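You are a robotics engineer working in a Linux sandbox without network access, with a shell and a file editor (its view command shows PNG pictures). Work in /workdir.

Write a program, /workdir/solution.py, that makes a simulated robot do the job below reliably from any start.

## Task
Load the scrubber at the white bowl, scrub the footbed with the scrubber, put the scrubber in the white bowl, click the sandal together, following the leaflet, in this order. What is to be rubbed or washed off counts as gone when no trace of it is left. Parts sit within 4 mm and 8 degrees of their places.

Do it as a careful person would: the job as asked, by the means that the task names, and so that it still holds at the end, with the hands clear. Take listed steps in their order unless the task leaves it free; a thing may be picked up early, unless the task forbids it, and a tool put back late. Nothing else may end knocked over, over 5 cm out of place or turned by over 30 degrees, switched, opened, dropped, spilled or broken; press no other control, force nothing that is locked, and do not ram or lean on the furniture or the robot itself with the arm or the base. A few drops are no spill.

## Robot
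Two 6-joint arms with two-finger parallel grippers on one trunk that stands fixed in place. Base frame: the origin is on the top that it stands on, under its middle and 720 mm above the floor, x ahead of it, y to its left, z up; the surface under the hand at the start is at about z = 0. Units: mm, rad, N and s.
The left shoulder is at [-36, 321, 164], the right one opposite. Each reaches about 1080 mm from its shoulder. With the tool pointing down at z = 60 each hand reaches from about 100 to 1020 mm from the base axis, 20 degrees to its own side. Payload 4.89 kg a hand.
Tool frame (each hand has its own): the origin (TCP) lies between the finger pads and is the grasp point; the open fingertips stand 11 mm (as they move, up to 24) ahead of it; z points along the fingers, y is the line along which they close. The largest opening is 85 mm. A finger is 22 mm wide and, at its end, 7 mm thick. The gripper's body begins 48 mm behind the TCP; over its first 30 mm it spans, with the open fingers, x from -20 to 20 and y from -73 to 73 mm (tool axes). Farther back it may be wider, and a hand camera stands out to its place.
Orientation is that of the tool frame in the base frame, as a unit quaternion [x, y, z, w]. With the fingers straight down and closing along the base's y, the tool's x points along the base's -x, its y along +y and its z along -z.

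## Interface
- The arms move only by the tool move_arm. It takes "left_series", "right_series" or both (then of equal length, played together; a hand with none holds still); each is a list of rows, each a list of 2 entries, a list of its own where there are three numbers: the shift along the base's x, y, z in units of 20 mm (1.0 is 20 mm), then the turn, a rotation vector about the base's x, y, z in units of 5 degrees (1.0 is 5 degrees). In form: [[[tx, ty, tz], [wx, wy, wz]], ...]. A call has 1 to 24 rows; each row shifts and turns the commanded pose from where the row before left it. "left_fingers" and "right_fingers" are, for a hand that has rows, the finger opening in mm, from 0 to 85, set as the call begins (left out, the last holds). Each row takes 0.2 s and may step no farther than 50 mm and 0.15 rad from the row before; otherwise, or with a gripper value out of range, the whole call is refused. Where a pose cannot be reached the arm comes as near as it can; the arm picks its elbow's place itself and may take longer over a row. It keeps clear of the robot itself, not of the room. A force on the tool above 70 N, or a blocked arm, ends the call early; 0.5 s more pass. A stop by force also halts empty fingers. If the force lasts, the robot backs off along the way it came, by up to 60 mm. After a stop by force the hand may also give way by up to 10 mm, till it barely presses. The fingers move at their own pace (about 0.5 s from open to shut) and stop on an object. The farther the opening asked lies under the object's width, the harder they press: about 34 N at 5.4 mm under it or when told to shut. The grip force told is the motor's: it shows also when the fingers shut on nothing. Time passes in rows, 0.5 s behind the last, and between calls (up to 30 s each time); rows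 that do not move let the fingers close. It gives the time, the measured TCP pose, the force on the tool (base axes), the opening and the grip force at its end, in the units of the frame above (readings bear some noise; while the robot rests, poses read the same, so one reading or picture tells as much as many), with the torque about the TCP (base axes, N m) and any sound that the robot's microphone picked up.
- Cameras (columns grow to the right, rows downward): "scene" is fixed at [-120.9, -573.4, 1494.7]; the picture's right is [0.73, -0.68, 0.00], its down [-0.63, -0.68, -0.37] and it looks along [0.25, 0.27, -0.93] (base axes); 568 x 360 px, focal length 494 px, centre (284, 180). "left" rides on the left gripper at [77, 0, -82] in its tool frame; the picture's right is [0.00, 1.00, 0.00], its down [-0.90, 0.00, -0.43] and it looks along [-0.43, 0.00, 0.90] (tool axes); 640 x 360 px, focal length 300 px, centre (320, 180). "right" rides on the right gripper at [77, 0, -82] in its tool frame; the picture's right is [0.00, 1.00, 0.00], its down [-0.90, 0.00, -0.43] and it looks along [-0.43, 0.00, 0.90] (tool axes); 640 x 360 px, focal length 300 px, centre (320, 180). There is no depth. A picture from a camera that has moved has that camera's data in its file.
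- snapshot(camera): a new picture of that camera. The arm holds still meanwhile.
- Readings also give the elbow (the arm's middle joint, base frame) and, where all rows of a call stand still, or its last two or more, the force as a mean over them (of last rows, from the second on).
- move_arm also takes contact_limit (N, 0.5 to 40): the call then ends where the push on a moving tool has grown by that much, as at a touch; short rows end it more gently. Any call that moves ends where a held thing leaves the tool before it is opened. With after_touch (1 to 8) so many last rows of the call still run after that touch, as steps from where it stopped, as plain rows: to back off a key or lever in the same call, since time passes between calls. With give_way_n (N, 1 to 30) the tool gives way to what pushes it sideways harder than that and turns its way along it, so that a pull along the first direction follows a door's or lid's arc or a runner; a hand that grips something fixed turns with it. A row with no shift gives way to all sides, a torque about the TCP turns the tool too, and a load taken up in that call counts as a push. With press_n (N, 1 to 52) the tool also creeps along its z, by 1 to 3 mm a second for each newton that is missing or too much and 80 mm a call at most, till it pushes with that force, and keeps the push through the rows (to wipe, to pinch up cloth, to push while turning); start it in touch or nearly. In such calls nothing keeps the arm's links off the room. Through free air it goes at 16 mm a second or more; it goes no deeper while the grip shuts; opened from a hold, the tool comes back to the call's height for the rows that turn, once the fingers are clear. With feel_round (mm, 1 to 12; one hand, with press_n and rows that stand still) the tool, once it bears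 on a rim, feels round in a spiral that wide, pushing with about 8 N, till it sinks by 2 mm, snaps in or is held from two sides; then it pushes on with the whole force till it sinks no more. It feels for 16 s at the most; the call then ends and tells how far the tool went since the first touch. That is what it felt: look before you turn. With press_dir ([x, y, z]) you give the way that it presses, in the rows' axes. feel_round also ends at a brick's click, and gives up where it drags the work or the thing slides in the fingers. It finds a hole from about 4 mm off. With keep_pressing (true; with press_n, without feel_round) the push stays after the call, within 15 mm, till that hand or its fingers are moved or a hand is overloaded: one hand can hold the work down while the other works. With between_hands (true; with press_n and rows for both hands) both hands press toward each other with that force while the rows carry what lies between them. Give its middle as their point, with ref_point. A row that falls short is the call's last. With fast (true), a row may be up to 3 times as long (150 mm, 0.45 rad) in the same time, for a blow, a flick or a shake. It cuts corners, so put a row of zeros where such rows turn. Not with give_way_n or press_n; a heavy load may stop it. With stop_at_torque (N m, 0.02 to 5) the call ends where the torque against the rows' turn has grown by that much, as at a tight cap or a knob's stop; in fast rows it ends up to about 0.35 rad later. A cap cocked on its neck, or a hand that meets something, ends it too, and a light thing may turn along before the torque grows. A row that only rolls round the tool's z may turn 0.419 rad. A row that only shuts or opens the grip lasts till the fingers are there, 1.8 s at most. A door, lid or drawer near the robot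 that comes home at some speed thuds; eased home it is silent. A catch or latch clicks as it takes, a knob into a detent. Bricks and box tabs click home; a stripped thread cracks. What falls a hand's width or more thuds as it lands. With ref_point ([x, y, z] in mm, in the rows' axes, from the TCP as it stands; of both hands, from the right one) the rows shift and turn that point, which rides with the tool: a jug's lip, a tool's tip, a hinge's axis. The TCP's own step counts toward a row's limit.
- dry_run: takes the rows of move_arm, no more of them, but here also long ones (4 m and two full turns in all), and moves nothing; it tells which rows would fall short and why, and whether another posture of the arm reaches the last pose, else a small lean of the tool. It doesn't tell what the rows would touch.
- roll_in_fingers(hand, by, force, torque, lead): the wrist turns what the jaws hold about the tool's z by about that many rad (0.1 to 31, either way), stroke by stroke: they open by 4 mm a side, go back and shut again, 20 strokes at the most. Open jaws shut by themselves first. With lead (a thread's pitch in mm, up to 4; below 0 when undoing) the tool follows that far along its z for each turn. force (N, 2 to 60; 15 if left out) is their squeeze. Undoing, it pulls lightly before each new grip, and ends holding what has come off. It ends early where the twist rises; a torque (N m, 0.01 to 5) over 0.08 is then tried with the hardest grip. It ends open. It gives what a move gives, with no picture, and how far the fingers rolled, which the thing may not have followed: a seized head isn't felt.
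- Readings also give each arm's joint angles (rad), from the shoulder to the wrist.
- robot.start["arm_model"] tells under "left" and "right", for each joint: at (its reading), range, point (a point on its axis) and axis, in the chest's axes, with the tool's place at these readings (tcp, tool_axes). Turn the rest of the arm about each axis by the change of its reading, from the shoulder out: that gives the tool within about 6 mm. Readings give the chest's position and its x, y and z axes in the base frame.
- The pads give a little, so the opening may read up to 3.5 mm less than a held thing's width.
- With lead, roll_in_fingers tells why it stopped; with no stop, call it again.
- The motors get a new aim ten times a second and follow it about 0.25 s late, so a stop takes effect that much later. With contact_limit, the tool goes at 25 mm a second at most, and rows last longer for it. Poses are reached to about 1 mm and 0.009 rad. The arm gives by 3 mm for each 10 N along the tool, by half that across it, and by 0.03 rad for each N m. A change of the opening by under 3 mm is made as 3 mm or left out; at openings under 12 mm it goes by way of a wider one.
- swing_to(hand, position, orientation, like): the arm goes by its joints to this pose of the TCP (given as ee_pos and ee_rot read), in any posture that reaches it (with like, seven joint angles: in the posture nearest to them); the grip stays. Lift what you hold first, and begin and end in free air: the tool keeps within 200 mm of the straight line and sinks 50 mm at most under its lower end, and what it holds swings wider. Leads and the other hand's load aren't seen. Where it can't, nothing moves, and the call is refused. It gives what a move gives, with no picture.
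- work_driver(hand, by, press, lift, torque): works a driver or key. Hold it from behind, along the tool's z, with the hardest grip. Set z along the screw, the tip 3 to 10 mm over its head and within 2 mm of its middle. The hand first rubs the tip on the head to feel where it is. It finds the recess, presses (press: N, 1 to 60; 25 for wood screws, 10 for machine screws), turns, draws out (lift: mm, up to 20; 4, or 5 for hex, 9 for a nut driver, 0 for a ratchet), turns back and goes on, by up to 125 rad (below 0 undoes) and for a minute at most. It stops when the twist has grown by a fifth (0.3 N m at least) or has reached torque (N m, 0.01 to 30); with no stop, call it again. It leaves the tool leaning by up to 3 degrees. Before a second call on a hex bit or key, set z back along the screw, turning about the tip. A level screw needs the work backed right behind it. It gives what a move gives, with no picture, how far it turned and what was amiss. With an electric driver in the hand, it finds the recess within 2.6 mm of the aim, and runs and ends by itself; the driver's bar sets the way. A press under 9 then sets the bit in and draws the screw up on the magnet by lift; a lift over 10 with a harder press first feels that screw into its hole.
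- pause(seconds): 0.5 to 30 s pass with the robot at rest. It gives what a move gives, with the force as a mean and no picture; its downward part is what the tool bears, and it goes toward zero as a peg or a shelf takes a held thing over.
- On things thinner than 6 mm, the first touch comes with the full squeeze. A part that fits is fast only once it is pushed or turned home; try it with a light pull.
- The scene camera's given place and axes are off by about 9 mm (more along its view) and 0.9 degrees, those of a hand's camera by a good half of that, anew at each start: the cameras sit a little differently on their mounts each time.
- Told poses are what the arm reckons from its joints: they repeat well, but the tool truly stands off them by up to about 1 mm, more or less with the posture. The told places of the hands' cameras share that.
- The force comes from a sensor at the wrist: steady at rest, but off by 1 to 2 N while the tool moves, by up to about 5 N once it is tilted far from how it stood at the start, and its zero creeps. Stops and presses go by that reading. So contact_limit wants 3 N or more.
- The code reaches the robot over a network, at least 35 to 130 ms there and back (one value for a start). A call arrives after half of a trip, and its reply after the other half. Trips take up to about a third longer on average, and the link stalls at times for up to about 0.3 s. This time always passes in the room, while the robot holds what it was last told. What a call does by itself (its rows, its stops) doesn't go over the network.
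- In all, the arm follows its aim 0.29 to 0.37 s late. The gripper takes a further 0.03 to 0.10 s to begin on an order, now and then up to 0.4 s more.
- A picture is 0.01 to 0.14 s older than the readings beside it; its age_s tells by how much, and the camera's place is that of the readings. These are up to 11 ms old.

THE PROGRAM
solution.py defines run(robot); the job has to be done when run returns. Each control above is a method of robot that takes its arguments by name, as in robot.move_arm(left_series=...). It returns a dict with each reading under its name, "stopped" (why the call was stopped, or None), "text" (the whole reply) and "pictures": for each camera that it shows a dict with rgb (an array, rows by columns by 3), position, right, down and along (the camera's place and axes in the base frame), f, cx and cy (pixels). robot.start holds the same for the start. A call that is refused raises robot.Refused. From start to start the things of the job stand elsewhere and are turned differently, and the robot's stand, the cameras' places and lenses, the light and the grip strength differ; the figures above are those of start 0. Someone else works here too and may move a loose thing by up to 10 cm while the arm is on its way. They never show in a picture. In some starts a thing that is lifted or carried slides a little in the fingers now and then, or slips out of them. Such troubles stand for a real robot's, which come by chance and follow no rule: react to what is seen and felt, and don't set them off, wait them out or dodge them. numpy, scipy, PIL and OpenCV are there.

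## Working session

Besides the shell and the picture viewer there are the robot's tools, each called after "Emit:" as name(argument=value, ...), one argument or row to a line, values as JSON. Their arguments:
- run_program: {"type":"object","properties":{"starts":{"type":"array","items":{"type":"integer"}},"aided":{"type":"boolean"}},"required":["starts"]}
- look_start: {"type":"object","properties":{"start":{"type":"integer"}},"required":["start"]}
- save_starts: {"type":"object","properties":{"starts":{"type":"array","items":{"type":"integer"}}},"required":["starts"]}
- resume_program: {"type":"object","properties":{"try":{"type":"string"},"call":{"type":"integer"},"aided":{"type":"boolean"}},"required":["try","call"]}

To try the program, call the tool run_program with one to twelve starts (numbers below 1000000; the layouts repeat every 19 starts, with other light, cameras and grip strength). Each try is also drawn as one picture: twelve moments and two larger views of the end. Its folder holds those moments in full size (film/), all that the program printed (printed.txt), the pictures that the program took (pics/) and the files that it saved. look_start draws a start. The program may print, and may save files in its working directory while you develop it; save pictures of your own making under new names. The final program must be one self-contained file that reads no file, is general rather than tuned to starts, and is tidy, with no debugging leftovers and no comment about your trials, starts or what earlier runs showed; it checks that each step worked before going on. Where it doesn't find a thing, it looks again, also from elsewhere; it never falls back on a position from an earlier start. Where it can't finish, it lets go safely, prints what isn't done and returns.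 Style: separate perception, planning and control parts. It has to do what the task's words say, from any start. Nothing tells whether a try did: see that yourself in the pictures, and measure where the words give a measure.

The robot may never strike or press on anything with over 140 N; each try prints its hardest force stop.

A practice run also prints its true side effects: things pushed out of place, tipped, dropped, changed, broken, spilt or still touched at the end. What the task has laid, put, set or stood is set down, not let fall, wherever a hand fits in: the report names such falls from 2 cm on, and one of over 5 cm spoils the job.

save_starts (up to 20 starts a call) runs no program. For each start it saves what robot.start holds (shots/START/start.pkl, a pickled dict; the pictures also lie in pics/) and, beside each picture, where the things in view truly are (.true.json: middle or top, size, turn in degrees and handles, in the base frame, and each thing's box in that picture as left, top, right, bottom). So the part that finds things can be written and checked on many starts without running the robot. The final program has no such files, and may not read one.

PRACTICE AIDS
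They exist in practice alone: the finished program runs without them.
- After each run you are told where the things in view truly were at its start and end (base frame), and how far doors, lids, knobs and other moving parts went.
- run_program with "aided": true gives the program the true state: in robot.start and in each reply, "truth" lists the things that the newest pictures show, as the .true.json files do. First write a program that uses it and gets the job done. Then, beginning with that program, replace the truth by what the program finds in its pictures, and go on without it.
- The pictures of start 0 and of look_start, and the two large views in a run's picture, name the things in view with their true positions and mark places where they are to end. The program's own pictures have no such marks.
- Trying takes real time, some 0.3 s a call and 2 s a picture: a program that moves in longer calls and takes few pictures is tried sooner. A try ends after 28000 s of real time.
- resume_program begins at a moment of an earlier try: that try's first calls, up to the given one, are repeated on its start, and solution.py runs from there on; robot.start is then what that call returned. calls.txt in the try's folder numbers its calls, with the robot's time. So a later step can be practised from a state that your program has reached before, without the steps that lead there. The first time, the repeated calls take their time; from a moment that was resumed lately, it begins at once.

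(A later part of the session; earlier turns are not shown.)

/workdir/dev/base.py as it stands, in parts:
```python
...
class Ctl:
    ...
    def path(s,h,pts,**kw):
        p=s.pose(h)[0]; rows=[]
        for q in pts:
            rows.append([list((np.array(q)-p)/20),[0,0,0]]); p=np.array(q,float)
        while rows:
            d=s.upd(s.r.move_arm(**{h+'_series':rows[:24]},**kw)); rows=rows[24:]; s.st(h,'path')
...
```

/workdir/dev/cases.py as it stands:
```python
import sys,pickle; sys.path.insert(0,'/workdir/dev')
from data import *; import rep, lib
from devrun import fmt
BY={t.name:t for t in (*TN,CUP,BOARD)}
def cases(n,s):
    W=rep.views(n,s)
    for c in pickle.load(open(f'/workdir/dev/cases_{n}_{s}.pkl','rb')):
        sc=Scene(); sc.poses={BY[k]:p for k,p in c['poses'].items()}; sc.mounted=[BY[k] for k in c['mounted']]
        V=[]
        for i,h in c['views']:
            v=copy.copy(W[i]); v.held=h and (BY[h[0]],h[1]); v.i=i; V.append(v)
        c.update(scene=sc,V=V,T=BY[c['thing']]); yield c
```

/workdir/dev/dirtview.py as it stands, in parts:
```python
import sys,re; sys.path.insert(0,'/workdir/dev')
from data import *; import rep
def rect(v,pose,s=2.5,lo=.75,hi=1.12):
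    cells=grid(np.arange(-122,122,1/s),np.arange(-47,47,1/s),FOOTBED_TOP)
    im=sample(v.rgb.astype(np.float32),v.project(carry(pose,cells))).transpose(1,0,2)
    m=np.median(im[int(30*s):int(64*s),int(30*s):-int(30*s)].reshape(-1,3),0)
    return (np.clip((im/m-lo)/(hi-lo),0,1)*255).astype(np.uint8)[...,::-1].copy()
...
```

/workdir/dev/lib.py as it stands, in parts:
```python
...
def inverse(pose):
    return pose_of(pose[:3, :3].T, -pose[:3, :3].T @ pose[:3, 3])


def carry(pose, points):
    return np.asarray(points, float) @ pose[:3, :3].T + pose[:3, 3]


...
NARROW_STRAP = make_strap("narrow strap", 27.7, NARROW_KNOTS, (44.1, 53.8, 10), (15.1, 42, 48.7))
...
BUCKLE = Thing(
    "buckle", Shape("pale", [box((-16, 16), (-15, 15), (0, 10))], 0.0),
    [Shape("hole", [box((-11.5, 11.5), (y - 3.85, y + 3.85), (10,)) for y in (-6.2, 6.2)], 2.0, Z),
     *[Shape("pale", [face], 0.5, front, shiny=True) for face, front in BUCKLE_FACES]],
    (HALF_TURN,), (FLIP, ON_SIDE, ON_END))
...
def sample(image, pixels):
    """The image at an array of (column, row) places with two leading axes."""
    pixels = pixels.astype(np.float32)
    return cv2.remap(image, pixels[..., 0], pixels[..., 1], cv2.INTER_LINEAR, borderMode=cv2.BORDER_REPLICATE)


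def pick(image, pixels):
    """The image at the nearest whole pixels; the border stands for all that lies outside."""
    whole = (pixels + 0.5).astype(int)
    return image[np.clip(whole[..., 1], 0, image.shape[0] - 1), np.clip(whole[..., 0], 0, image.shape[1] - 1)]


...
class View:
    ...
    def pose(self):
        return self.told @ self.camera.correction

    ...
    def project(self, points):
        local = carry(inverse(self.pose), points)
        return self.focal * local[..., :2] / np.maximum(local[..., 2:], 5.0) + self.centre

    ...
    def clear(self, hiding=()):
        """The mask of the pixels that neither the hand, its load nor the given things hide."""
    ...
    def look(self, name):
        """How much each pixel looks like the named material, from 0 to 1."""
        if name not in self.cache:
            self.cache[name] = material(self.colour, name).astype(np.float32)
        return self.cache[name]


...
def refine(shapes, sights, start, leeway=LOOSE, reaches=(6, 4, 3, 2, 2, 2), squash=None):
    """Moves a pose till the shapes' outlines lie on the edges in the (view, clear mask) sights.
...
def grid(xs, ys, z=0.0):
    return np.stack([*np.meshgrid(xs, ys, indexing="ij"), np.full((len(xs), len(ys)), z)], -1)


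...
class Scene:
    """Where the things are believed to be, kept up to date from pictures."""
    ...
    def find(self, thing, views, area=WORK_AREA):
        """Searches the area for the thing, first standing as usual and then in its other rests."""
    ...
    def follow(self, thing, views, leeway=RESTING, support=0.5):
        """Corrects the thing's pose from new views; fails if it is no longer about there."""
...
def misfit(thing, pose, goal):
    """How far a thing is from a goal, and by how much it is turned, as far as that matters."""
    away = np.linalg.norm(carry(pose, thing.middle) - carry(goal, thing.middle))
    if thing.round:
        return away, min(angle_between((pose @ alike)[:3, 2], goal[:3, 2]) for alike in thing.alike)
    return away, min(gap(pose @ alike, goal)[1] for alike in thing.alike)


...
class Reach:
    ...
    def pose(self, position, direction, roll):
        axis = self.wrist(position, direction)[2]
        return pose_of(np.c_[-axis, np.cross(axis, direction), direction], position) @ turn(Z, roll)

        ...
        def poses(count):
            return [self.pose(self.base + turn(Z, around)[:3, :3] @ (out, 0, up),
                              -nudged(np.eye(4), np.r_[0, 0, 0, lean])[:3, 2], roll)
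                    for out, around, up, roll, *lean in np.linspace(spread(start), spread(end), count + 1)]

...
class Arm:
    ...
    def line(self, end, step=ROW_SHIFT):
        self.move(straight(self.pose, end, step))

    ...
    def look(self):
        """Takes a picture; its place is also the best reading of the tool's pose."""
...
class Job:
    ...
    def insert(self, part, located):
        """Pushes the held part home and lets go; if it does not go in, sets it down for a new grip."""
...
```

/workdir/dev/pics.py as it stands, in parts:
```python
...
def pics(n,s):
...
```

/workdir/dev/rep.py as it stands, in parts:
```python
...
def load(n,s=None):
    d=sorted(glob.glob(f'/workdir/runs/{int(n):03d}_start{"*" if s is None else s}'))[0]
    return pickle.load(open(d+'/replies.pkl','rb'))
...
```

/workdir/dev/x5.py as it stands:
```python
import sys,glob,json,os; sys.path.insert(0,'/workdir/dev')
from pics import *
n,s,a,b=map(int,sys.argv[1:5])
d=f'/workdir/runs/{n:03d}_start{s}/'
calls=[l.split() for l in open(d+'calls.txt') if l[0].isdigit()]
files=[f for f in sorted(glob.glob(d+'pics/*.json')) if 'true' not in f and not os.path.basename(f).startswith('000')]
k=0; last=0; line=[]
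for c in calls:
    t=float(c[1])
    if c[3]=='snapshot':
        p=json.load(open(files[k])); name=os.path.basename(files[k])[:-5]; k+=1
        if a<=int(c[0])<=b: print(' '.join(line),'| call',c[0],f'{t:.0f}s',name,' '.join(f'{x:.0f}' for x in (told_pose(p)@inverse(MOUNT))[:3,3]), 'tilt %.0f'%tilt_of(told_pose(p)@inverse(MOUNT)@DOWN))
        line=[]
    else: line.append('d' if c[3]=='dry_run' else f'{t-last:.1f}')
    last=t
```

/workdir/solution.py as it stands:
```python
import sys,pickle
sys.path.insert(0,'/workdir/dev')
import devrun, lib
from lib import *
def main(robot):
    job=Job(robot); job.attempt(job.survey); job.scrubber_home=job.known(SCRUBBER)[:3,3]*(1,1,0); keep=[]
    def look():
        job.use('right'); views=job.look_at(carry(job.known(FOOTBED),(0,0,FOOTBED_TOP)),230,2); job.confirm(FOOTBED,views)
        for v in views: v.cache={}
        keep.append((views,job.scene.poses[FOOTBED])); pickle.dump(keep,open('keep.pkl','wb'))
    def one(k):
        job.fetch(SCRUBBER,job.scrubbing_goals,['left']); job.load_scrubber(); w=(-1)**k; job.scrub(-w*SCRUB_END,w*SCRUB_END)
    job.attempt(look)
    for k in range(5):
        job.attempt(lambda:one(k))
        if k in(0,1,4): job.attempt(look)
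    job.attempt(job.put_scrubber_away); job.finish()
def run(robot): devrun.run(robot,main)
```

```bash
cd /workdir; cp dev/sol039.py solution.py; cat > /tmp/d.py <<'E'
import sys,pickle; sys.path.insert(0,'/workdir/dev')
from lib import *
from dirtview import rect
cols=[]
for s in(246,249,251):
    K=pickle.load(open(f'/workdir/runs/040_start{s}/keep.pkl','rb'))
    ims=[rect(V[1],p,1.7,.6,1.15) for V,p in K]
    g=lambda V,p:cv2.GaussianBlur(rect(V[1],p,1.7,0,2).astype(np.float32).mean(2),(0,0),3)
    r=g(*K[2])/g(*K[3]); c=r[55:105,30:-30]; print(s,len(K),'ratio 2 vs 5 passes: min %.3f max %.3f'%(c.min(),c.max()))
    ims.append(np.repeat(np.clip(128+(r-1)*1280,0,255).astype(np.uint8)[...,None],3,2))
    for im,t in zip(ims,('0','1','2','5','2/5 x10')): cv2.putText(im,f'{s} {t}',(2,14),0,.5,(0,255,255),1)
    cols.append(np.vstack(ims))
cv2.imwrite('/workdir/v/d2.png',np.hstack(cols))
E
python3 /tmp/d.py; grep -v "follow\|find\|in hand" runs/040_start251/log.txt | cut -c1-150 | grep -v "~" ; grep "follow footbed" runs/040_start251/log.txt | cut -c1-150
```

```text
246 4 ratio 2 vs 5 passes: min 0.975 max 1.029
249 4 ratio 2 vs 5 passes: min 0.930 max 1.041
251 4 ratio 2 vs 5 passes: min 0.264 max 2.676
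 81/17  grip scrubber (238.5 168.8 70.9 | 180.0 40.0 -171.0) 0.2 24.8 28.4 [-0.8, 2.0, 1.4]
 94/19  dip 0.5
101/20  touch 1.1
106/20  scrub [217.4, -440.7, 97.5] [1.2, 1.6, 3.9]
135/24  dip 0.5
142/25  touch -2.5
147/25  scrub [252.6, -248.0, 101.5] [2.0, 1.8, 4.9]
176/29  dip 0.5
183/30  touch 2.5
188/30  scrub [215.1, -441.2, 97.8] [0.7, 2.0, 4.3]
202/32  dip 0.0
209/33  touch -3.3
214/33  scrub [255.5, -249.0, 101.6] [1.6, 0.9, 5.7]
228/35  dip 0.1
235/36  touch 2.4
240/36  scrub [213.7, -441.6, 97.8] [1.3, 1.2, 4.6]
271/41  set down scrubber 0.4 [-0.2, 0.0, 1.0]
279/42  real 537.4 cpu 17.7
 61/16  follow footbed True [sup 0.95 n437 (231.5 -343.7 16.2 | 5.0 -0.7 -98.3)] moved 2.8 1.7
 99/20  follow footbed True [sup 0.74 n122 (231.9 -345.6 16.1 | 5.0 -0.7 -98.1)] moved 2.0 0.3
122/23  follow footbed True [sup 0.93 n448 (234.7 -346.2 17.4 | 6.0 -0.5 -100.6)] moved 3.2 2.7
140/25  follow footbed True [sup 0.75 n123 (234.6 -348.2 17.3 | 6.0 -0.5 -100.6)] moved 2.0 0.0
163/28  follow footbed True [sup 0.93 n440 (235.3 -344.9 18.1 | 6.8 -0.4 -101.1)] moved 3.4 1.0
181/30  follow footbed True [sup 0.69 n126 (235.4 -346.6 17.9 | 6.8 -0.4 -101.1)] moved 1.6 0.0
207/33  follow footbed True [sup 0.74 n121 (235.5 -348.1 17.8 | 6.8 -0.5 -101.4)] moved 1.5 0.3
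233/36  follow footbed True [sup 0.70 n119 (235.4 -347.2 17.7 | 6.8 -0.5 -101.9)] moved 0.9 0.5
255/39  follow footbed True [sup 0.90 n432 (237.3 -347.3 18.1 | 6.9 0.1 -104.5)] moved 1.9 2.7
```

View /workdir/v/d2.png

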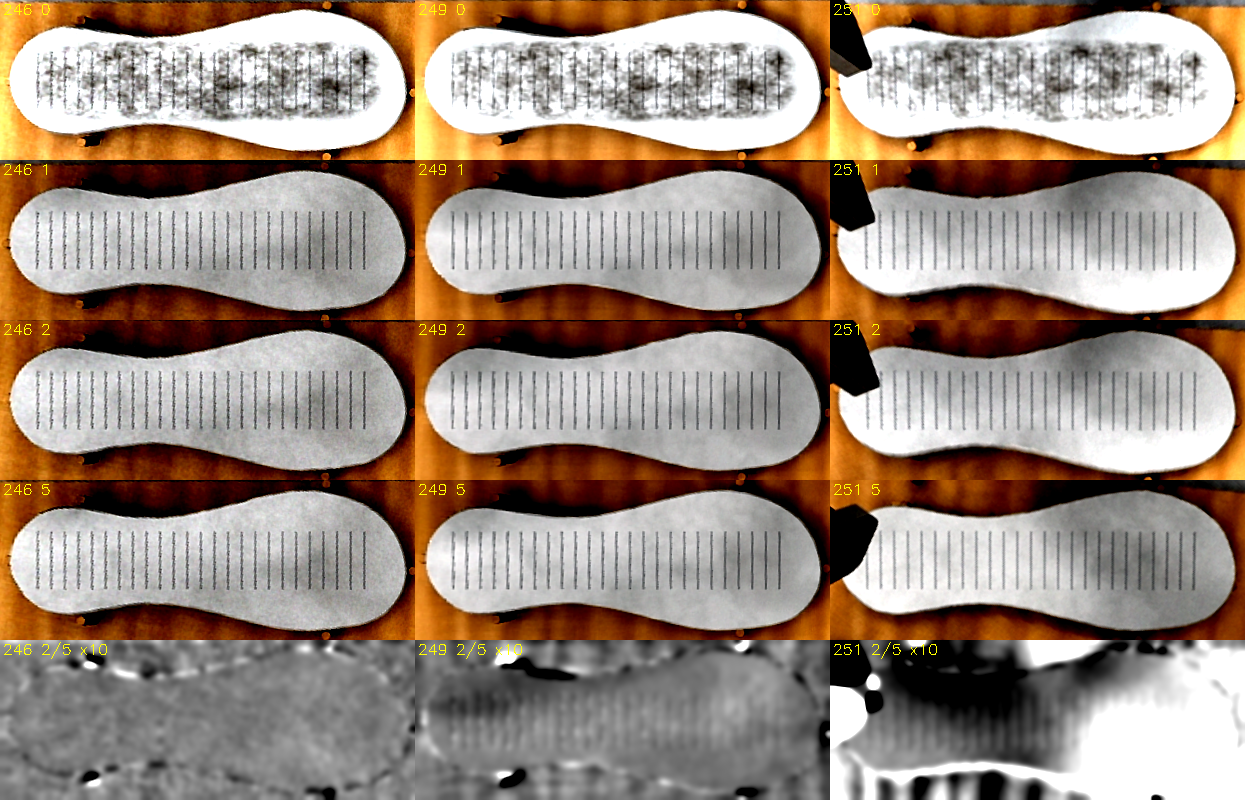

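```bash
cd /workdir; cmp solution.py runs/039_start246/solution.py && echo same
```

```text
same
```

Emit:
run_program(
  starts=[258,259,260,261,262,263,264,265,266,267],
)

```text
start 258: the program ran to its end; ended at 582 s after 414 calls; force stops 0; side effects: none; picture: runs/041_start258/film.png
truly, at the start (base frame, mm): scrubber middle [241.0, 89.0, 43.0], turned -76.0 degrees; white bowl middle [256.0, 211.0, 30.0], turned 163.0 degrees; footbed middle [267.0, -406.0, 22.0], turned -90.0 degrees; bowl top [256.0, 211.0, 5.0], turned 163.0 degrees; black sandal sole middle [221.0, -83.0, 15.0], turned -44.0 degrees; blue heel pad middle [386.0, -563.0, 10.0], turned 108.0 degrees; orange arch pad middle [361.0, -489.0, 14.0], turned -80.0 degrees; green ball pad middle [458.0, -435.0, 13.0], turned 178.0 degrees; wide strap middle [400.0, -262.0, 29.0], turned 86.0 degrees; narrow strap middle [390.0, -360.0, 33.0], turned -90.0 degrees; silver buckle middle [352.0, -425.0, 13.0], turned -90.0 degrees; steel dish for used swabs middle [300.0, -750.0, 9.0], turned -2.0 degrees; horsehair polish brush middle [300.0, -930.0, 19.0], turned -78.0 degrees; cream brush cup middle [310.0, -620.0, 48.0], turned -90.0 degrees; white wipe middle [475.0, -141.0, 30.0], its own corners [[470.0, -63.0, 26.0], [408.0, -205.0, 2.0], [522.0, -229.0, 0.0], [494.0, -69.0, 24.0]], 58% lying open; yellow tape roll middle [480.0, -98.0, 15.0], turned -50.0 degrees
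truly, at the end (base frame, mm): scrubber middle [256.0, 209.0, 48.0], turned -13.0 degrees; white bowl middle [256.0, 211.0, 30.0], turned 163.0 degrees; footbed middle [221.0, -80.0, 28.0], turned -43.0 degrees; bowl top [256.0, 211.0, 5.0], turned 163.0 degrees; black sandal sole middle [221.0, -81.0, 15.0], turned -44.0 degrees; wide strap middle [218.0, -77.0, 56.0], turned -44.0 degrees; narrow strap middle [261.0, -119.0, 47.0], turned -44.0 degrees; silver buckle middle [218.0, -77.0, 90.0], turned -44.0 degrees
truly, parts that move: steel pump dish slides from 0 (shut) to 6 (open) mm: -0 at the start, -0 to -0 on the way, -0 at the end
Done: look round
Done: load the scrubber and scrub the footbed
Done: put the scrubber in the white bowl
Done: put the green pad in
Done: put the orange pad in
Done: put the blue pad in
Done: put the footbed in
Done: put the narrow strap in
Done: put the wide strap in
Done: put the buckle in
Done: look the sandal over
The job is done.

start 259: the program ran to its end; ended at 515 s after 373 calls; force stops 0; side effects: none; picture: runs/041_start259/film.png
truly, at the start (base frame, mm): scrubber middle [245.0, 77.0, 43.0], turned -83.0 degrees; white bowl middle [288.0, 230.0, 30.0], turned -149.0 degrees; footbed middle [281.0, -382.0, 22.0], turned -93.0 degrees; black sandal sole middle [236.0, -85.0, 15.0], turned 157.0 degrees; blue heel pad middle [378.0, -565.0, 6.0], turned 180.0 degrees; orange arch pad middle [438.0, -395.0, 14.0], turned 146.0 degrees; green ball pad middle [436.0, -470.0, 14.0], turned 22.0 degrees; wide strap middle [409.0, -267.0, 42.0], turned -93.0 degrees; narrow strap middle [406.0, -342.0, 33.0], turned -93.0 degrees; silver buckle middle [365.0, -405.0, 13.0], turned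 -93.0 degrees; green screw cap middle [620.0, -660.0, 165.0], turned -90.0 degrees; blue screw cap middle [630.0, -770.0, 145.0], turned -90.0 degrees; shoe soap bottle middle [620.0, -660.0, 85.0], turned -90.0 degrees; sandal leaflet middle [590.0, -440.0, 120.0], turned -90.0 degrees; stain remover spray trigger middle [620.0, -891.0, 180.0], turned to -0.0 degrees (shut 0.0, open 20.0); white wipe middle [475.0, -141.0, 30.0], its own corners [[470.0, -63.0, 26.0], [408.0, -205.0, 2.0], [522.0, -229.0, 0.0], [494.0, -69.0, 24.0]], 58% lying open
truly, at the end (base frame, mm): scrubber middle [287.0, 230.0, 48.0], turned -17.0 degrees; white bowl middle [288.0, 230.0, 30.0], turned -149.0 degrees; footbed middle [236.0, -85.0, 28.0], turned 156.0 degrees; bowl top [288.0, 230.0, 5.0], turned -149.0 degrees; black sandal sole middle [236.0, -85.0, 15.0], turned 156.0 degrees; wide strap middle [240.0, -87.0, 56.0], turned -23.0 degrees; narrow strap middle [185.0, -63.0, 47.0], turned -23.0 degrees; silver buckle middle [240.0, -87.0, 90.0], turned -24.0 degrees
truly, parts that move: stain remover spray trigger turns from 0 (shut) to 20 (open) degrees: -0 at the start, -0 to -0 on the way, -0 at the end; steel pump dish slides from 0 (shut) to 6 (open) mm: -0 at the start, -0 to -0 on the way, -0 at the end
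Done: look round
Done: load the scrubber and scrub the footbed
Done: put the scrubber in the white bowl
Done: put the green pad in
Done: put the orange pad in
Done: put the blue pad in
Done: put the footbed in
Done: put the narrow strap in
Done: put the wide strap in
Done: put the buckle in
Done: look the sandal over
The job is done.

start 260: the program ran to its end; ended at 553 s after 409 calls; force stops 0; side effects: none; picture: runs/041_start260/film.png
truly, at the start (base frame, mm): scrubber middle [232.0, 57.0, 43.0], turned -98.0 degrees; white bowl middle [366.0, 184.0, 30.0], turned -78.0 degrees; footbed middle [291.0, -456.0, 22.0], turned -89.0 degrees; bowl top [366.0, 184.0, 5.0], turned -78.0 degrees; black sandal sole middle [218.0, -146.0, 15.0], turned -79.0 degrees; blue heel pad middle [380.0, -592.0, 14.0], turned 179.0 degrees; orange arch pad middle [384.0, -520.0, 14.0], turned -7.0 degrees; green ball pad middle [445.0, -488.0, 14.0], turned -89.0 degrees; wide strap middle [412.0, -334.0, 42.0], turned -89.0 degrees; narrow strap middle [414.0, -409.0, 33.0], turned -89.0 degrees; silver buckle middle [377.0, -474.0, 13.0], turned -89.0 degrees; white wipe middle [475.0, -191.0, 30.0], its own corners [[470.0, -113.0, 26.0], [408.0, -255.0, 2.0], [522.0, -279.0, 0.0], [494.0, -119.0, 24.0]], 58% lying open; yellow tape roll middle [480.0, -148.0, 15.0], turned -50.0 degrees; yellow hand brush middle [520.0, -38.0, 12.0], turned -73.0 degrees; pale blue toothbrush middle [415.0, -9.0, 7.0], turned 95.0 degrees; black left sandal middle [642.0, -118.0, 40.0], turned 45.0 degrees
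truly, at the end (base frame, mm): scrubber middle [366.0, 185.0, 48.0], turned -67.0 degrees; white bowl middle [366.0, 184.0, 30.0], turned -78.0 degrees; footbed middle [220.0, -146.0, 28.0], turned -78.0 degrees; bowl top [366.0, 184.0, 5.0], turned -78.0 degrees; black sandal sole middle [220.0, -147.0, 15.0], turned -79.0 degrees; wide strap middle [219.0, -142.0, 56.0], turned -79.0 degrees; narrow strap middle [231.0, -201.0, 47.0], turned -79.0 degrees; silver buckle middle [219.0, -142.0, 90.0], turned -79.0 degrees
truly, parts that move: steel pump dish slides from 0 (shut) to 6 (open) mm: -0 at the start, -0 to -0 on the way, -0 at the end
Done: look round
Done: load the scrubber and scrub the footbed
Done: put the scrubber in the white bowl
Done: put the green pad in
Done: put the orange pad in
Done: put the blue pad in
Done: put the footbed in
Setback: the narrow strap did not go home
Done: put the narrow strap in
Done: put the wide strap in
Done: put the buckle in
Done: look the sandal over
The job is done.

start 261: the program ran to its end; ended at 496 s after 374 calls; force stops 0; side effects: none; picture: runs/041_start261/film.png
truly, at the start (base frame, mm): scrubber middle [258.0, 137.0, 43.0], turned -74.0 degrees; white bowl middle [302.0, 305.0, 30.0], turned 47.0 degrees; footbed middle [256.0, -329.0, 22.0], turned -90.0 degrees; bowl top [302.0, 305.0, 5.0], turned 47.0 degrees; black sandal sole middle [230.0, 9.0, 15.0], turned 16.0 degrees; blue heel pad middle [432.0, -421.0, 14.0], turned -124.0 degrees; orange arch pad middle [451.0, -512.0, 6.0], turned 108.0 degrees; green ball pad middle [409.0, -364.0, 14.0], turned -90.0 degrees; wide strap middle [380.0, -209.0, 42.0], turned -90.0 degrees; narrow strap middle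 [380.0, -284.0, 33.0], turned -90.0 degrees; silver buckle middle [341.0, -349.0, 13.0], turned -90.0 degrees; green screw cap middle [620.0, -610.0, 165.0], turned -90.0 degrees; shoe soap bottle middle [620.0, -610.0, 85.0], turned -90.0 degrees; blue screw cap middle [630.0, -720.0, 145.0], turned -90.0 degrees; sandal leaflet middle [581.0, -365.0, 120.0], turned -90.0 degrees; sponge middle [450.0, -610.0, 16.0]
truly, at the end (base frame, mm): scrubber middle [302.0, 304.0, 48.0], turned -15.0 degrees; white bowl middle [302.0, 305.0, 30.0], turned 47.0 degrees; footbed middle [228.0, 9.0, 28.0], turned 16.0 degrees; bowl top [302.0, 305.0, 5.0], turned 47.0 degrees; black sandal sole middle [229.0, 9.0, 15.0], turned 16.0 degrees; wide strap middle [225.0, 8.0, 56.0], turned 15.0 degrees; narrow strap middle [282.0, 24.0, 47.0], turned 16.0 degrees; silver buckle middle [225.0, 8.0, 90.0], turned 16.0 degrees; steel pump dish middle [630.0, 242.0, 95.0], slid to -0.0 (shut 0.0, open 6.0)
truly, parts that move: steel pump dish slides from 0 (shut) to 6 (open) mm: -0 at the start, -0 to -0 on the way, -0 at the end
Done: look round
Done: load the scrubber and scrub the footbed
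Done: put the scrubber in the white bowl
Done: put the green pad in
Done: put the orange pad in
Done: put the blue pad in
Done: put the footbed in
Done: put the narrow strap in
Done: put the wide strap in
Done: put the buckle in
Done: look the sandal over
The job is done.

start 262: the program ran to its end; ended at 599 s after 394 calls; force stops 0; side effects: none; picture: runs/041_start262/film.png
truly, at the start (base frame, mm): scrubber middle [254.0, 110.0, 43.0], turned -78.0 degrees; white bowl middle [342.0, 269.0, 30.0], turned -129.0 degrees; footbed middle [270.0, -350.0, 22.0], turned -95.0 degrees; black sandal sole middle [231.0, -78.0, 15.0], turned -164.0 degrees; blue heel pad middle [423.0, -490.0, 14.0], turned -141.0 degrees; orange arch pad middle [350.0, -452.0, 14.0], turned -95.0 degrees; green ball pad middle [420.0, -397.0, 14.0], turned -95.0 degrees; wide strap middle [403.0, -240.0, 42.0], turned -95.0 degrees; narrow strap middle [392.0, -330.0, 22.0], turned 75.0 degrees; silver buckle middle [351.0, -393.0, 13.0], turned -134.0 degrees; horsehair polish brush middle [300.0, -880.0, 19.0], turned -78.0 degrees; steel dish for used swabs middle [300.0, -700.0, 9.0], turned -2.0 degrees; nail brush middle [450.0, -750.0, 17.0], turned -20.0 degrees; stain remover spray trigger middle [620.0, -841.0, 180.0], turned to -0.0 degrees (shut 0.0, open 20.0); polish tin lid middle [440.0, -880.0, 18.0], turned -90.0 degrees; cream brush cup middle [310.0, -570.0, 48.0], turned -90.0 degrees
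truly, at the end (base frame, mm): scrubber middle [341.0, 268.0, 48.0], turned -30.0 degrees; white bowl middle [342.0, 269.0, 30.0], turned -129.0 degrees; footbed middle [233.0, -78.0, 28.0], turned -165.0 degrees; bowl top [342.0, 269.0, 5.0], turned -129.0 degrees; black sandal sole middle [232.0, -78.0, 15.0], turned -164.0 degrees; wide strap middle [237.0, -77.0, 56.0], turned -164.0 degrees; narrow strap middle [179.0, -93.0, 47.0], turned -165.0 degrees; silver buckle middle [237.0, -77.0, 90.0], turned -165.0 degrees; steel pump dish middle [630.0, 242.0, 95.0], slid to -0.0 (shut 0.0, open 6.0)
truly, parts that move: stain remover spray trigger turns from 0 (shut) to 20 (open) degrees: -0 at the start, -0 to -0 on the way, -0 at the end; steel pump dish slides from 0 (shut) to 6 (open) mm: -0 at the start, -0 to -0 on the way, -0 at the end
Done: look round
Done: load the scrubber and scrub the footbed
Done: put the scrubber in the white bowl
Done: put the green pad in
Done: put the orange pad in
Done: put the blue pad in
Done: put the footbed in
Done: put the narrow strap in
Done: put the wide strap in
Done: put the buckle in
Done: look the sandal over
The job is done.

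start 263: the program ran to its end; ended at 507 s after 377 calls; force stops 0; side effects: none; picture: runs/041_start263/film.png
truly, at the start (base frame, mm): scrubber middle [257.0, 164.0, 43.0], turned -70.0 degrees; white bowl middle [327.0, 277.0, 30.0], turned 89.0 degrees; footbed middle [265.0, -352.0, 22.0], turned -86.0 degrees; bowl top [327.0, 277.0, 5.0], turned 89.0 degrees; black sandal sole middle [304.0, -39.0, 15.0], turned -87.0 degrees; blue heel pad middle [427.0, -451.0, 14.0], turned -86.0 degrees; orange arch pad middle [356.0, -429.0, 14.0], turned -74.0 degrees; green ball pad middle [458.0, -371.0, 13.0], turned 52.0 degrees; wide strap middle [379.0, -223.0, 42.0], turned -86.0 degrees; narrow strap middle [384.0, -298.0, 33.0], turned -86.0 degrees; silver buckle middle [351.0, -366.0, 13.0], turned -86.0 degrees; white wipe middle [475.0, -91.0, 30.0], its own corners [[470.0, -13.0, 26.0], [408.0, -155.0, 2.0], [522.0, -179.0, 0.0], [494.0, -19.0, 24.0]], 58% lying open; yellow tape roll middle [480.0, -48.0, 15.0], turned -50.0 degrees; pale blue toothbrush middle [415.0, 91.0, 7.0], turned 95.0 degrees; yellow hand brush middle [520.0, 62.0, 12.0], turned -73.0 degrees; stain remover spray trigger middle [620.0, -841.0, 180.0], turned to -0.0 degrees (shut 0.0, open 20.0)
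truly, at the end (base frame, mm): scrubber middle [325.0, 276.0, 48.0], turned -42.0 degrees; white bowl middle [327.0, 277.0, 30.0], turned 89.0 degrees; footbed middle [304.0, -37.0, 28.0], turned -87.0 degrees; bowl top [327.0, 277.0, 5.0], turned 89.0 degrees; black sandal sole middle [304.0, -38.0, 15.0], turned -87.0 degrees; wide strap middle [304.0, -33.0, 56.0], turned -88.0 degrees; narrow strap middle [307.0, -93.0, 47.0], turned -88.0 degrees; silver buckle middle [304.0, -33.0, 90.0], turned -88.0 degrees
truly, parts that move: stain remover spray trigger turns from 0 (shut) to 20 (open) degrees: -0 at the start, -0 to -0 on the way, -0 at the end; steel pump dish slides from 0 (shut) to 6 (open) mm: -0 at the start, -0 to -0 on the way, -0 at the end
Done: look round
Done: load the scrubber and scrub the footbed
Done: put the scrubber in the white bowl
Done: put the green pad in
Done: put the orange pad in
Done: put the blue pad in
Done: put the footbed in
Done: put the narrow strap in
Done: put the wide strap in
Done: put the buckle in
Done: look the sandal over
The job is done.

start 264: the program ran to its end; ended at 510 s after 375 calls; force stops 0; side effects: none; picture: runs/041_start264/film.png
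truly, at the start (base frame, mm): scrubber middle [252.0, 142.0, 43.0], turned -90.0 degrees; white bowl middle [305.0, 304.0, 30.0], turned -68.0 degrees; footbed middle [276.0, -346.0, 22.0], turned -89.0 degrees; black sandal sole middle [230.0, -41.0, 15.0], turned -83.0 degrees; blue heel pad middle [453.0, -484.0, 14.0], turned -34.0 degrees; orange arch pad middle [366.0, -439.0, 14.0], turned -89.0 degrees; green ball pad middle [444.0, -408.0, 14.0], turned -155.0 degrees; wide strap middle [398.0, -223.0, 42.0], turned -89.0 degrees; narrow strap middle [399.0, -298.0, 33.0], turned -89.0 degrees; silver buckle middle [362.0, -364.0, 13.0], turned -89.0 degrees; green screw cap middle [620.0, -610.0, 165.0], turned -90.0 degrees; blue screw cap middle [630.0, -720.0, 145.0], turned -90.0 degrees; white wipe middle [475.0, -91.0, 30.0], its own corners [[470.0, -13.0, 26.0], [408.0, -155.0, 2.0], [522.0, -179.0, 0.0], [494.0, -19.0, 24.0]], 58% lying open; yellow tape roll middle [480.0, -48.0, 15.0], turned -50.0 degrees; black left sandal middle [642.0, -18.0, 40.0], turned 45.0 degrees; stain remover spray trigger middle [620.0, -841.0, 180.0], turned to -0.0 degrees (shut 0.0, open 20.0)
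truly, at the end (base frame, mm): scrubber middle [304.0, 303.0, 48.0], turned -33.0 degrees; white bowl middle [305.0, 304.0, 30.0], turned -68.0 degrees; footbed middle [230.0, -39.0, 28.0], turned -83.0 degrees; bowl top [305.0, 304.0, 5.0], turned -68.0 degrees; black sandal sole middle [230.0, -39.0, 15.0], turned -82.0 degrees; wide strap middle [230.0, -35.0, 56.0], turned -82.0 degrees; narrow strap middle [238.0, -94.0, 47.0], turned -83.0 degrees; silver buckle middle [230.0, -35.0, 90.0], turned -83.0 degrees; steel pump dish middle [630.0, 242.0, 95.0], slid to -0.0 (shut 0.0, open 6.0)
truly, parts that move: stain remover spray trigger turns from 0 (shut) to 20 (open) degrees: -0 at the start, -0 to -0 on the way, -0 at the end; steel pump dish slides from 0 (shut) to 6 (open) mm: -0 at the start, -0 to -0 on the way, -0 at the end
Done: look round
Done: load the scrubber and scrub the footbed
Done: put the scrubber in the white bowl
Done: put the green pad in
Done: put the orange pad in
Done: put the blue pad in
Done: put the footbed in
Done: put the narrow strap in
Done: put the wide strap in
Done: put the buckle in
Done: look the sandal over
The job is done.

start 265: the program ran to its end; ended at 501 s after 379 calls; force stops 0; side effects: none; picture: runs/041_start265/film.png
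truly, at the start (base frame, mm): scrubber middle [246.0, 116.0, 43.0], turned -75.0 degrees; white bowl middle [361.0, 282.0, 30.0], turned 40.0 degrees; footbed middle [240.0, -341.0, 22.0], turned -93.0 degrees; bowl top [361.0, 282.0, 5.0], turned 40.0 degrees; black sandal sole middle [235.0, -84.0, 15.0], turned 164.0 degrees; blue heel pad middle [389.0, -458.0, 14.0], turned -93.0 degrees; orange arch pad middle [323.0, -440.0, 14.0], turned -93.0 degrees; green ball pad middle [393.0, -367.0, 14.0], turned -55.0 degrees; wide strap middle [369.0, -227.0, 42.0], turned -93.0 degrees; narrow strap middle [365.0, -302.0, 33.0], turned -93.0 degrees; silver buckle middle [324.0, -364.0, 13.0], turned -93.0 degrees; white wipe middle [475.0, -91.0, 30.0], its own corners [[470.0, -13.0, 26.0], [408.0, -155.0, 2.0], [522.0, -179.0, 0.0], [494.0, -19.0, 24.0]], 58% lying open; yellow tape roll middle [480.0, -48.0, 15.0], turned -50.0 degrees; steel dish for used swabs middle [300.0, -700.0, 9.0], turned -2.0 degrees; horsehair polish brush middle [300.0, -880.0, 19.0], turned -78.0 degrees; cream brush cup middle [310.0, -570.0, 48.0], turned -90.0 degrees
truly, at the end (base frame, mm): scrubber middle [361.0, 281.0, 48.0], turned -16.0 degrees; white bowl middle [361.0, 282.0, 30.0], turned 40.0 degrees; footbed middle [236.0, -84.0, 28.0], turned 163.0 degrees; bowl top [361.0, 282.0, 5.0], turned 40.0 degrees; black sandal sole middle [236.0, -84.0, 15.0], turned 164.0 degrees; wide strap middle [241.0, -86.0, 56.0], turned -16.0 degrees; narrow strap middle [183.0, -69.0, 47.0], turned -16.0 degrees; silver buckle middle [241.0, -86.0, 90.0], turned -16.0 degrees; steel pump dish middle [630.0, 242.0, 95.0], slid to -0.0 (shut 0.0, open 6.0)
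truly, parts that move: steel pump dish slides from 0 (shut) to 6 (open) mm: -0 at the start, -0 to -0 on the way, -0 at the end
Done: look round
Done: load the scrubber and scrub the footbed
Done: put the scrubber in the white bowl
Done: put the green pad in
Done: put the orange pad in
Done: put the blue pad in
Done: put the footbed in
Done: put the narrow strap in
Done: put the wide strap in
Done: put the buckle in
Done: look the sandal over
The job is done.

start 266: the program ran to its end; ended at 599 s after 416 calls; force stops 0; side effects: none; picture: runs/041_start266/film.png
truly, at the start (base frame, mm): scrubber middle [237.0, 155.0, 43.0], turned -73.0 degrees; white bowl middle [253.0, 276.0, 30.0], turned -10.0 degrees; footbed middle [267.0, -356.0, 22.0], turned -90.0 degrees; black sandal sole middle [230.0, -41.0, 15.0], turned 118.0 degrees; blue heel pad middle [442.0, -468.0, 14.0], turned -172.0 degrees; orange arch pad middle [329.0, -505.0, 12.0], turned -178.0 degrees; green ball pad middle [420.0, -390.0, 14.0], turned -90.0 degrees; wide strap middle [447.0, -221.0, 25.0], turned 37.0 degrees; narrow strap middle [390.0, -310.0, 33.0], turned -90.0 degrees; silver buckle middle [343.0, -421.0, 13.0], turned 58.0 degrees; green screw cap middle [620.0, -610.0, 165.0], turned -90.0 degrees; blue screw cap middle [630.0, -720.0, 145.0], turned -90.0 degrees; shoe soap bottle middle [620.0, -610.0, 85.0], turned -90.0 degrees; stain remover spray trigger middle [620.0, -841.0, 180.0], turned to -0.0 degrees (shut 0.0, open 20.0); alcohol refill bottle middle [630.0, -720.0, 75.0], turned -90.0 degrees; sandal leaflet middle [590.0, -390.0, 120.0], turned -90.0 degrees
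truly, at the end (base frame, mm): scrubber middle [253.0, 275.0, 48.0], turned -35.0 degrees; white bowl middle [253.0, 276.0, 30.0], turned -10.0 degrees; footbed middle [231.0, -42.0, 28.0], turned 118.0 degrees; bowl top [253.0, 276.0, 5.0], turned -10.0 degrees; black sandal sole middle [231.0, -41.0, 15.0], turned 118.0 degrees; wide strap middle [233.0, -45.0, 56.0], turned -62.0 degrees; narrow strap middle [205.0, 8.0, 47.0], turned -62.0 degrees; silver buckle middle [233.0, -45.0, 90.0], turned 118.0 degrees
truly, parts that move: stain remover spray trigger turns from 0 (shut) to 20 (open) degrees: -0 at the start, -0 to -0 on the way, -0 at the end; steel pump dish slides from 0 (shut) to 6 (open) mm: -0 at the start, -0 to -0 on the way, -0 at the end
Done: look round
Done: load the scrubber and scrub the footbed
Done: put the scrubber in the white bowl
Done: put the green pad in
Done: put the orange pad in
Done: put the blue pad in
Done: put the footbed in
Done: put the narrow strap in
Done: put the wide strap in
Done: put the buckle in
Done: look the sandal over
The job is done.

start 267: the program ran to its end; ended at 564 s after 392 calls; force stops 0; side effects: none; picture: runs/041_start267/film.png
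truly, at the start (base frame, mm): scrubber middle [245.0, 77.0, 43.0], turned -86.0 degrees; white bowl middle [325.0, 222.0, 30.0], turned -36.0 degrees; footbed middle [255.0, -406.0, 22.0], turned -86.0 degrees; bowl top [325.0, 222.0, 5.0], turned -36.0 degrees; black sandal sole middle [239.0, -96.0, 15.0], turned 89.0 degrees; blue heel pad middle [434.0, -541.0, 13.0], turned 108.0 degrees; orange arch pad middle [344.0, -513.0, 14.0], turned -19.0 degrees; green ball pad middle [433.0, -423.0, 14.0], turned -36.0 degrees; wide strap middle [415.0, -290.0, 29.0], turned -49.0 degrees; narrow strap middle [375.0, -352.0, 33.0], turned -86.0 degrees; silver buckle middle [342.0, -419.0, 13.0], turned -86.0 degrees; white wipe middle [475.0, -141.0, 30.0], its own corners [[470.0, -63.0, 26.0], [408.0, -205.0, 2.0], [522.0, -229.0, 0.0], [494.0, -69.0, 24.0]], 58% lying open; yellow tape roll middle [480.0, -98.0, 15.0], turned -50.0 degrees; black left sandal middle [642.0, -68.0, 40.0], turned 45.0 degrees; yellow hand brush middle [520.0, 12.0, 12.0], turned -73.0 degrees; steel dish for used swabs middle [300.0, -750.0, 9.0], turned -2.0 degrees
truly, at the end (base frame, mm): scrubber middle [325.0, 222.0, 48.0], turned -29.0 degrees; white bowl middle [325.0, 222.0, 30.0], turned -36.0 degrees; footbed middle [239.0, -97.0, 28.0], turned 90.0 degrees; bowl top [325.0, 222.0, 5.0], turned -36.0 degrees; black sandal sole middle [240.0, -96.0, 15.0], turned 90.0 degrees; wide strap middle [239.0, -101.0, 56.0], turned -90.0 degrees; narrow strap middle [240.0, -41.0, 47.0], turned -91.0 degrees; silver buckle middle [239.0, -101.0, 90.0], turned -90.0 degrees
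truly, parts that move: steel pump dish slides from 0 (shut) to 6 (open) mm: -0 at the start, -0 to -0 on the way, -0 at the end
Done: look round
Done: load the scrubber and scrub the footbed
Done: put the scrubber in the white bowl
Done: put the green pad in
Done: put the orange pad in
Done: put the blue pad in
Done: put the footbed in
Done: put the narrow strap in
Done: put the wide strap in
Done: put the buckle in
Done: look the sandal over
The job is done.
```

```bash
cd /workdir; python3 dev/verify.py 41 258 259 260 261 262 263 264 265 266 267 2>&1 | tail -10 | tr '\n' ' '; echo
cat > /tmp/p.py <<'E'
import sys; sys.path.insert(0,'/workdir/dev')
from pics import *
from multiprocessing import Pool
def one(a):
    n,s=a; W=pics(n,s); sc=Scene(); sc.find(SOLE,W[:8]); sole=sc.poses[SOLE]
    # the last views that show all three pads on the sole
    good=[]
    for v in W[15:]:
        ok=[]
        for p in PADS:
            px=v.project(carry(sole@SEATS[p][0],[(x,y,12) for x in(-10,0,10) for y in(-8,0,8)]))
            ok.append((pick(v.look(p.body.look),px)*pick(v.clear(),px)).mean())
        if min(ok)>.45 and np.linalg.norm(v.pose[:3,3]-sole[:3,3])<300: good.append(v)
    V=good[-2:] if len(good)>1 else good
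    if not V: return s,None,None
    sc.mounted=list(PADS)
    for p in PADS: sc.poses[p]=sole@SEATS[p][0]
    sc.follow(SOLE,V,FLAT); sole=sc.poses[SOLE]; out=[]
    for p in PADS:
        f=refine([p.body]+p.marks,[(v,v.clear()) for v in V],sole@SEATS[p][0],(4,4,4,.02,.02,8)); out.append('%.1f/%.1f'%misfit(p,f.pose,sole@SEATS[p][0]))
    cells=grid(np.arange(-130,130,1.),np.arange(-60,60,1.),22)
    im=sample(V[-1].rgb,V[-1].project(carry(sole,cells))).transpose(1,0,2)[...,::-1].copy()
    cv2.putText(im,str(s),(2,14),0,.5,(0,255,255),1)
    return s,(len(V),out),im
R=Pool(6).map(one,[(39,s) for s in range(246,258)]+[(41,s) for s in range(258,268)])
for s,o,im in R: print(s,o)
ims=[im if im is not None else np.zeros((120,260,3),np.uint8) for s,o,im in R]; ims+=[0*ims[0]]*(-len(ims)%4)
cv2.imwrite('/workdir/v/pads.png',np.vstack([np.hstack(ims[i:i+4]) for i in range(0,len(ims),4)]))
E
timeout 550 python3 /tmp/p.py
```

```text
258 ['0mm2/0.1%'] 259 ['0mm2/0.8%'] 260 ['0mm2/0.8%'] 261 ['0mm2/0.4%'] 262 ['0mm2/0.8%'] 263 ['0mm2/0.3%'] 264 ['0mm2/0.4%'] 265 ['0mm2/-1.0%'] 266 ['0mm2/-0.0%'] 267 ['0mm2/1.3%'] 
246 (2, ['1.2/0.3', '0.5/0.1', '1.7/0.0'])
247 (2, ['0.6/0.0', '0.3/0.1', '0.1/0.0'])
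248 (2, ['1.0/0.0', '0.7/0.2', '3.7/0.0'])
249 (2, ['0.4/0.1', '0.7/0.4', '0.8/0.0'])
250 (2, ['0.7/0.2', '0.5/0.2', '0.8/0.0'])
251 (2, ['0.8/0.6', '0.6/0.6', '1.8/0.0'])
252 (2, ['0.7/0.2', '0.7/0.1', '1.0/0.0'])
253 (2, ['0.7/0.2', '0.8/0.6', '1.1/0.0'])
254 (2, ['0.5/0.3', '0.4/0.3', '0.9/0.0'])
255 (2, ['0.4/0.2', '0.5/0.1', '1.0/0.0'])
256 (2, ['0.7/0.1', '0.7/0.4', '1.0/0.0'])
257 (2, ['0.7/0.1', '0.6/0.1', '0.8/0.0'])
258 (2, ['0.6/0.2', '0.5/0.1', '1.0/0.0'])
259 (2, ['1.1/0.2', '0.7/0.3', '1.4/0.0'])
260 (2, ['0.4/0.1', '0.3/0.4', '0.8/0.0'])
261 (2, ['0.4/0.2', '0.7/0.2', '1.2/0.0'])
262 (2, ['0.7/0.1', '0.9/0.1', '1.1/0.0'])
263 (2, ['0.3/0.1', '0.3/0.0', '1.0/0.0'])
264 (2, ['0.5/0.4', '0.5/0.1', '1.0/0.0'])
265 (2, ['1.9/0.0', '2.1/0.2', '3.4/0.0'])
266 (2, ['0.5/0.1', '0.5/0.1', '0.3/0.0'])
267 (2, ['1.1/0.1', '0.6/0.1', '2.3/0.0'])
```

View /workdir/v/pads.png

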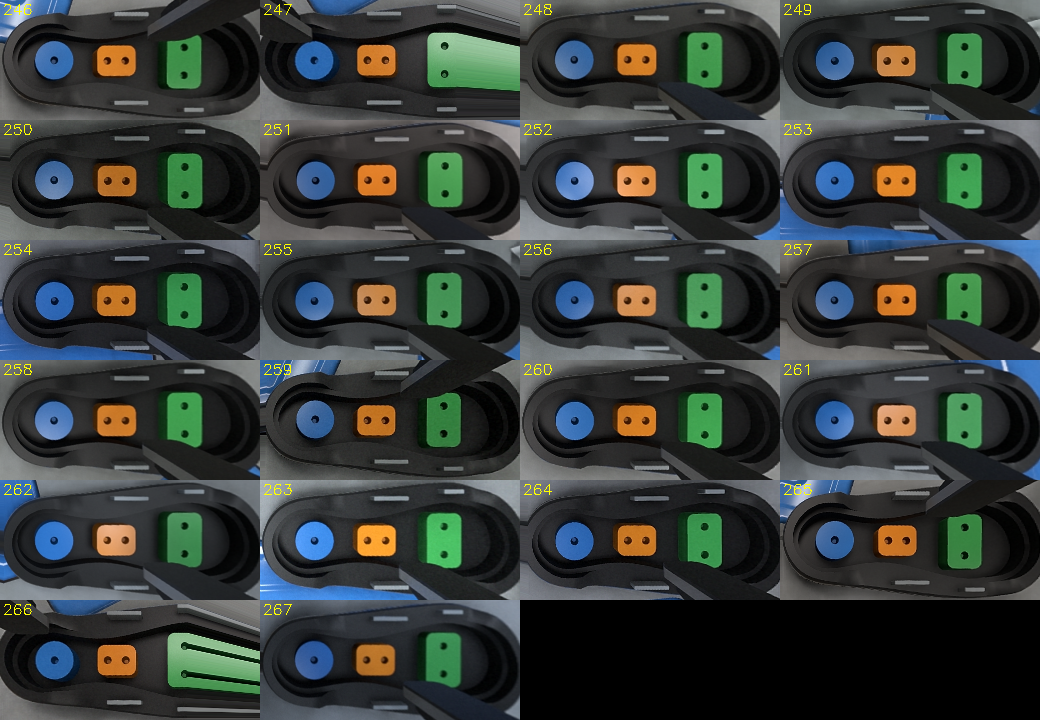

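```bash
cd /workdir; cat > /tmp/q.py <<'E'
import sys; sys.path.insert(0,'/workdir/dev')
from pics import *
W=pics(39,253); sc=Scene()
for t in (NARROW_STRAP,BUCKLE): sc.find(t,W[:8])
for t in (NARROW_STRAP,BUCKLE):
    p=sc.poses[t]; print(t.name,p[:3,3].round()); line=[]
    for k,v in enumerate(W):
        if k<15 or pick(v.clear(),v.project(carry(p,t.skin[::10]))).mean()<.7 or carry(inverse(v.pose),p[:3,3])[2]<40: continue
        f=refine([t.body]+t.marks,[(v,v.clear())],p,(10,10,.3,.1,.1,10),(10,8,6,4,3,2,2)); a,b=misfit(t,f.pose,p)
        line.append(f'{v.call}{v.hand[0]}:s{f.support:.1f} {a:.0f}mm {b:.0f}d')
    print(' | '.join(line))
E
python3 /tmp/q.py; python3 dev/x5.py 39 253 200 440 | sed 's/.*| call/call/' | tr '\n' ';' | cut -c1-2600; echo; cmp solution.py runs/041_start267/solution.py && echo "final file = tested file"; grep -n "#" solution.py | grep -v "# ===\|# ---" | cut -c1-130
```

```text
narrow strap [ 389. -309.    8.]
94l:s0.8 1mm 0d | 115l:s0.1 2mm 2d | 123l:s0.9 1mm 0d | 136l:s0.7 1mm 0d | 143r:s0.7 0mm 0d | 147r:s0.8 0mm 0d | 186r:s0.6 1mm 1d | 321l:s0.7 1mm 0d | 327l:s0.8 0mm 1d | 355r:s0.9 0mm 0d | 361r:s0.5 2mm 5d | 380r:s0.9 11mm 2d | 392r:s0.9 12mm 2d | 398r:s0.3 2mm 2d | 411r:s0.0 0mm 0d | 420r:s0.0 0mm 0d | 454r:s0.1 9mm 0d | 458r:s0.0 9mm 2d | 462r:s0.0 10mm 1d | 467r:s0.0 4mm 3d | 471r:s0.2 8mm 2d | 482r:s0.0 1mm 15d
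buckle [ 348. -405.    8.]
94l:s0.7 1mm 1d | 107l:s0.8 1mm 0d | 115l:s0.0 0mm 0d | 123l:s0.7 2mm 1d | 136l:s0.6 1mm 2d | 143r:s0.9 0mm 0d | 147r:s1.0 0mm 0d | 186r:s0.9 0mm 0d | 193r:s0.9 0mm 0d | 219r:s1.0 1mm 0d | 225r:s0.9 1mm 0d | 241r:s0.8 1mm 3d | 377r:s0.6 7mm 2d | 380r:s0.8 7mm 2d | 388r:s0.5 7mm 2d | 392r:s0.8 7mm 2d | 398r:s0.8 7mm 2d | 454r:s0.9 7mm 2d | 458r:s1.0 8mm 3d | 462r:s1.0 7mm 3d | 467r:s0.9 7mm 2d | 471r:s1.0 7mm 3d | 482r:s0.9 7mm 2d | 488r:s0.1 3mm 14d
call 202 291s 233_right 272 -68 220 tilt 5;call 206 295s 237_right 326 -62 220 tilt 6;call 210 300s 241_right 255 -18 220 tilt 5;call 214 304s 246_right 313 -2 223 tilt 25;call 219 311s 251_right 295 25 101 tilt 0;call 222 313s 254_right 296 -85 100 tilt 0;call 225 315s 257_right 257 -29 105 tilt 23;call 231 323s 264_right 283 -30 85 tilt 23;call 235 326s 268_right 295 -31 62 tilt 1;call 243 336s 276_right 296 -31 112 tilt 1;call 248 343s 282_right 292 87 101 tilt 10;call 251 345s 285_right 291 -24 101 tilt 10;call 254 350s 288_right 483 -464 100 tilt 9;call 260 358s 294_right 466 -466 78 tilt 9;call 264 363s 299_right 291 32 63 tilt 10;call 272 373s 307_right 291 31 111 tilt 10;call 279 385s 315_left 350 -9 111 tilt 0;call 282 387s 318_left 241 -9 111 tilt 0;call 285 390s 321_left 266 -321 109 tilt 0;call 291 398s 327_left 267 -322 85 tilt 0;call 295 402s 331_left 295 -11 70 tilt 0;call 302 411s 339_left 295 -11 120 tilt 0;call 317 442s 355_right 408 -201 127 tilt 36;call 323 450s 361_right 398 -219 105 tilt 36;call 326 456s 364_right 168 101 61 tilt 48;call 335 468s 374_right 296 -46 138 tilt 0;call 338 470s 377_right 295 -155 139 tilt 0;call 341 473s 380_right 390 -311 129 tilt 1;call 346 477s 385_right 296 -45 139 tilt 0;call 349 479s 388_right 295 -155 138 tilt 0;call 352 482s 392_right 378 -308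 129 tilt 0;call 358 490s 398_right 378 -309 104 tilt 1;call 362 494s 402_right 295 -100 100 tilt 0;call 371 505s 411_right 296 -100 145 tilt 0;call 376 509s 417_right 296 15 150 tilt 0;call 379 511s 420_right 297 -94 150 tilt 0;call 382 514s 423_right 211 131 133 tilt 0;call 388 522s 429_right 210 129 109 tilt 0;call 392 526s 433_right 296 -39 112 tilt 0;call 401 537s 443_right 296 -40 158 tilt 0;call 406 546s 448_right 241 -40 175 tilt 0;call 409 548s 451_right 351 -39 175 tilt 0;call 412 552s 454_right 348 -403 104 tilt 1;call 416 555s 458_right 303 -406 221 tilt 5;call 420 559s 462_right 338 -448 221 tilt 5;call 424 564s 467_right 334 -363 222 tilt 6;call 428 568s 471_right 381 -402 223 tilt 25;call 433 576s 476_right 240 -40 175 tilt 0;call 436 578s 479_right 351 -40 175 tilt 0;call 439 582s 482_right 337 -399 102 tilt 4;

final file = tested file
22:# Geometry
108:# Models of the things and of the hand
110:# A model is a union of convex pieces, each given by its corner points. A thing's origin is
111:# the middle of its underside; on the sandal, x points to the toe.
287:# As an obstacle the sole is hollow, and its pegs count as lower than they are: fingertips may rest on them.
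304:# The board; its place is given in the frame of the footbed, which lies on its rails between its pins.
313:# Each part's seat in the frame of the sole, and the mark that it then covers.
360:# Perception
960:# Planning
1115:    tool: np.ndarray  # the tool's pose in the thing's frame
1116:    width: float  # of the thing between the jaws
1117:    opening: float  # of the jaws as they come
1118:    release: float  # their opening to let go
1120:    squash: float  # the share by which they narrow the thing
1121:    plunge: float = 0.0  # how much deeper they go if nothing is in the way
1167:# Grips that can bring a thing to its goal, and further ones that can only lay it ready for those.
1296:# Control
1457:# The first look round: for each picture the spot on the table, the distance, the yaw and the slant.
1467:# For each part: how deep it engages, the push that takes it home, whether it clicks there, and the
1468:# offsets along and across the sole at which it is tried.
```

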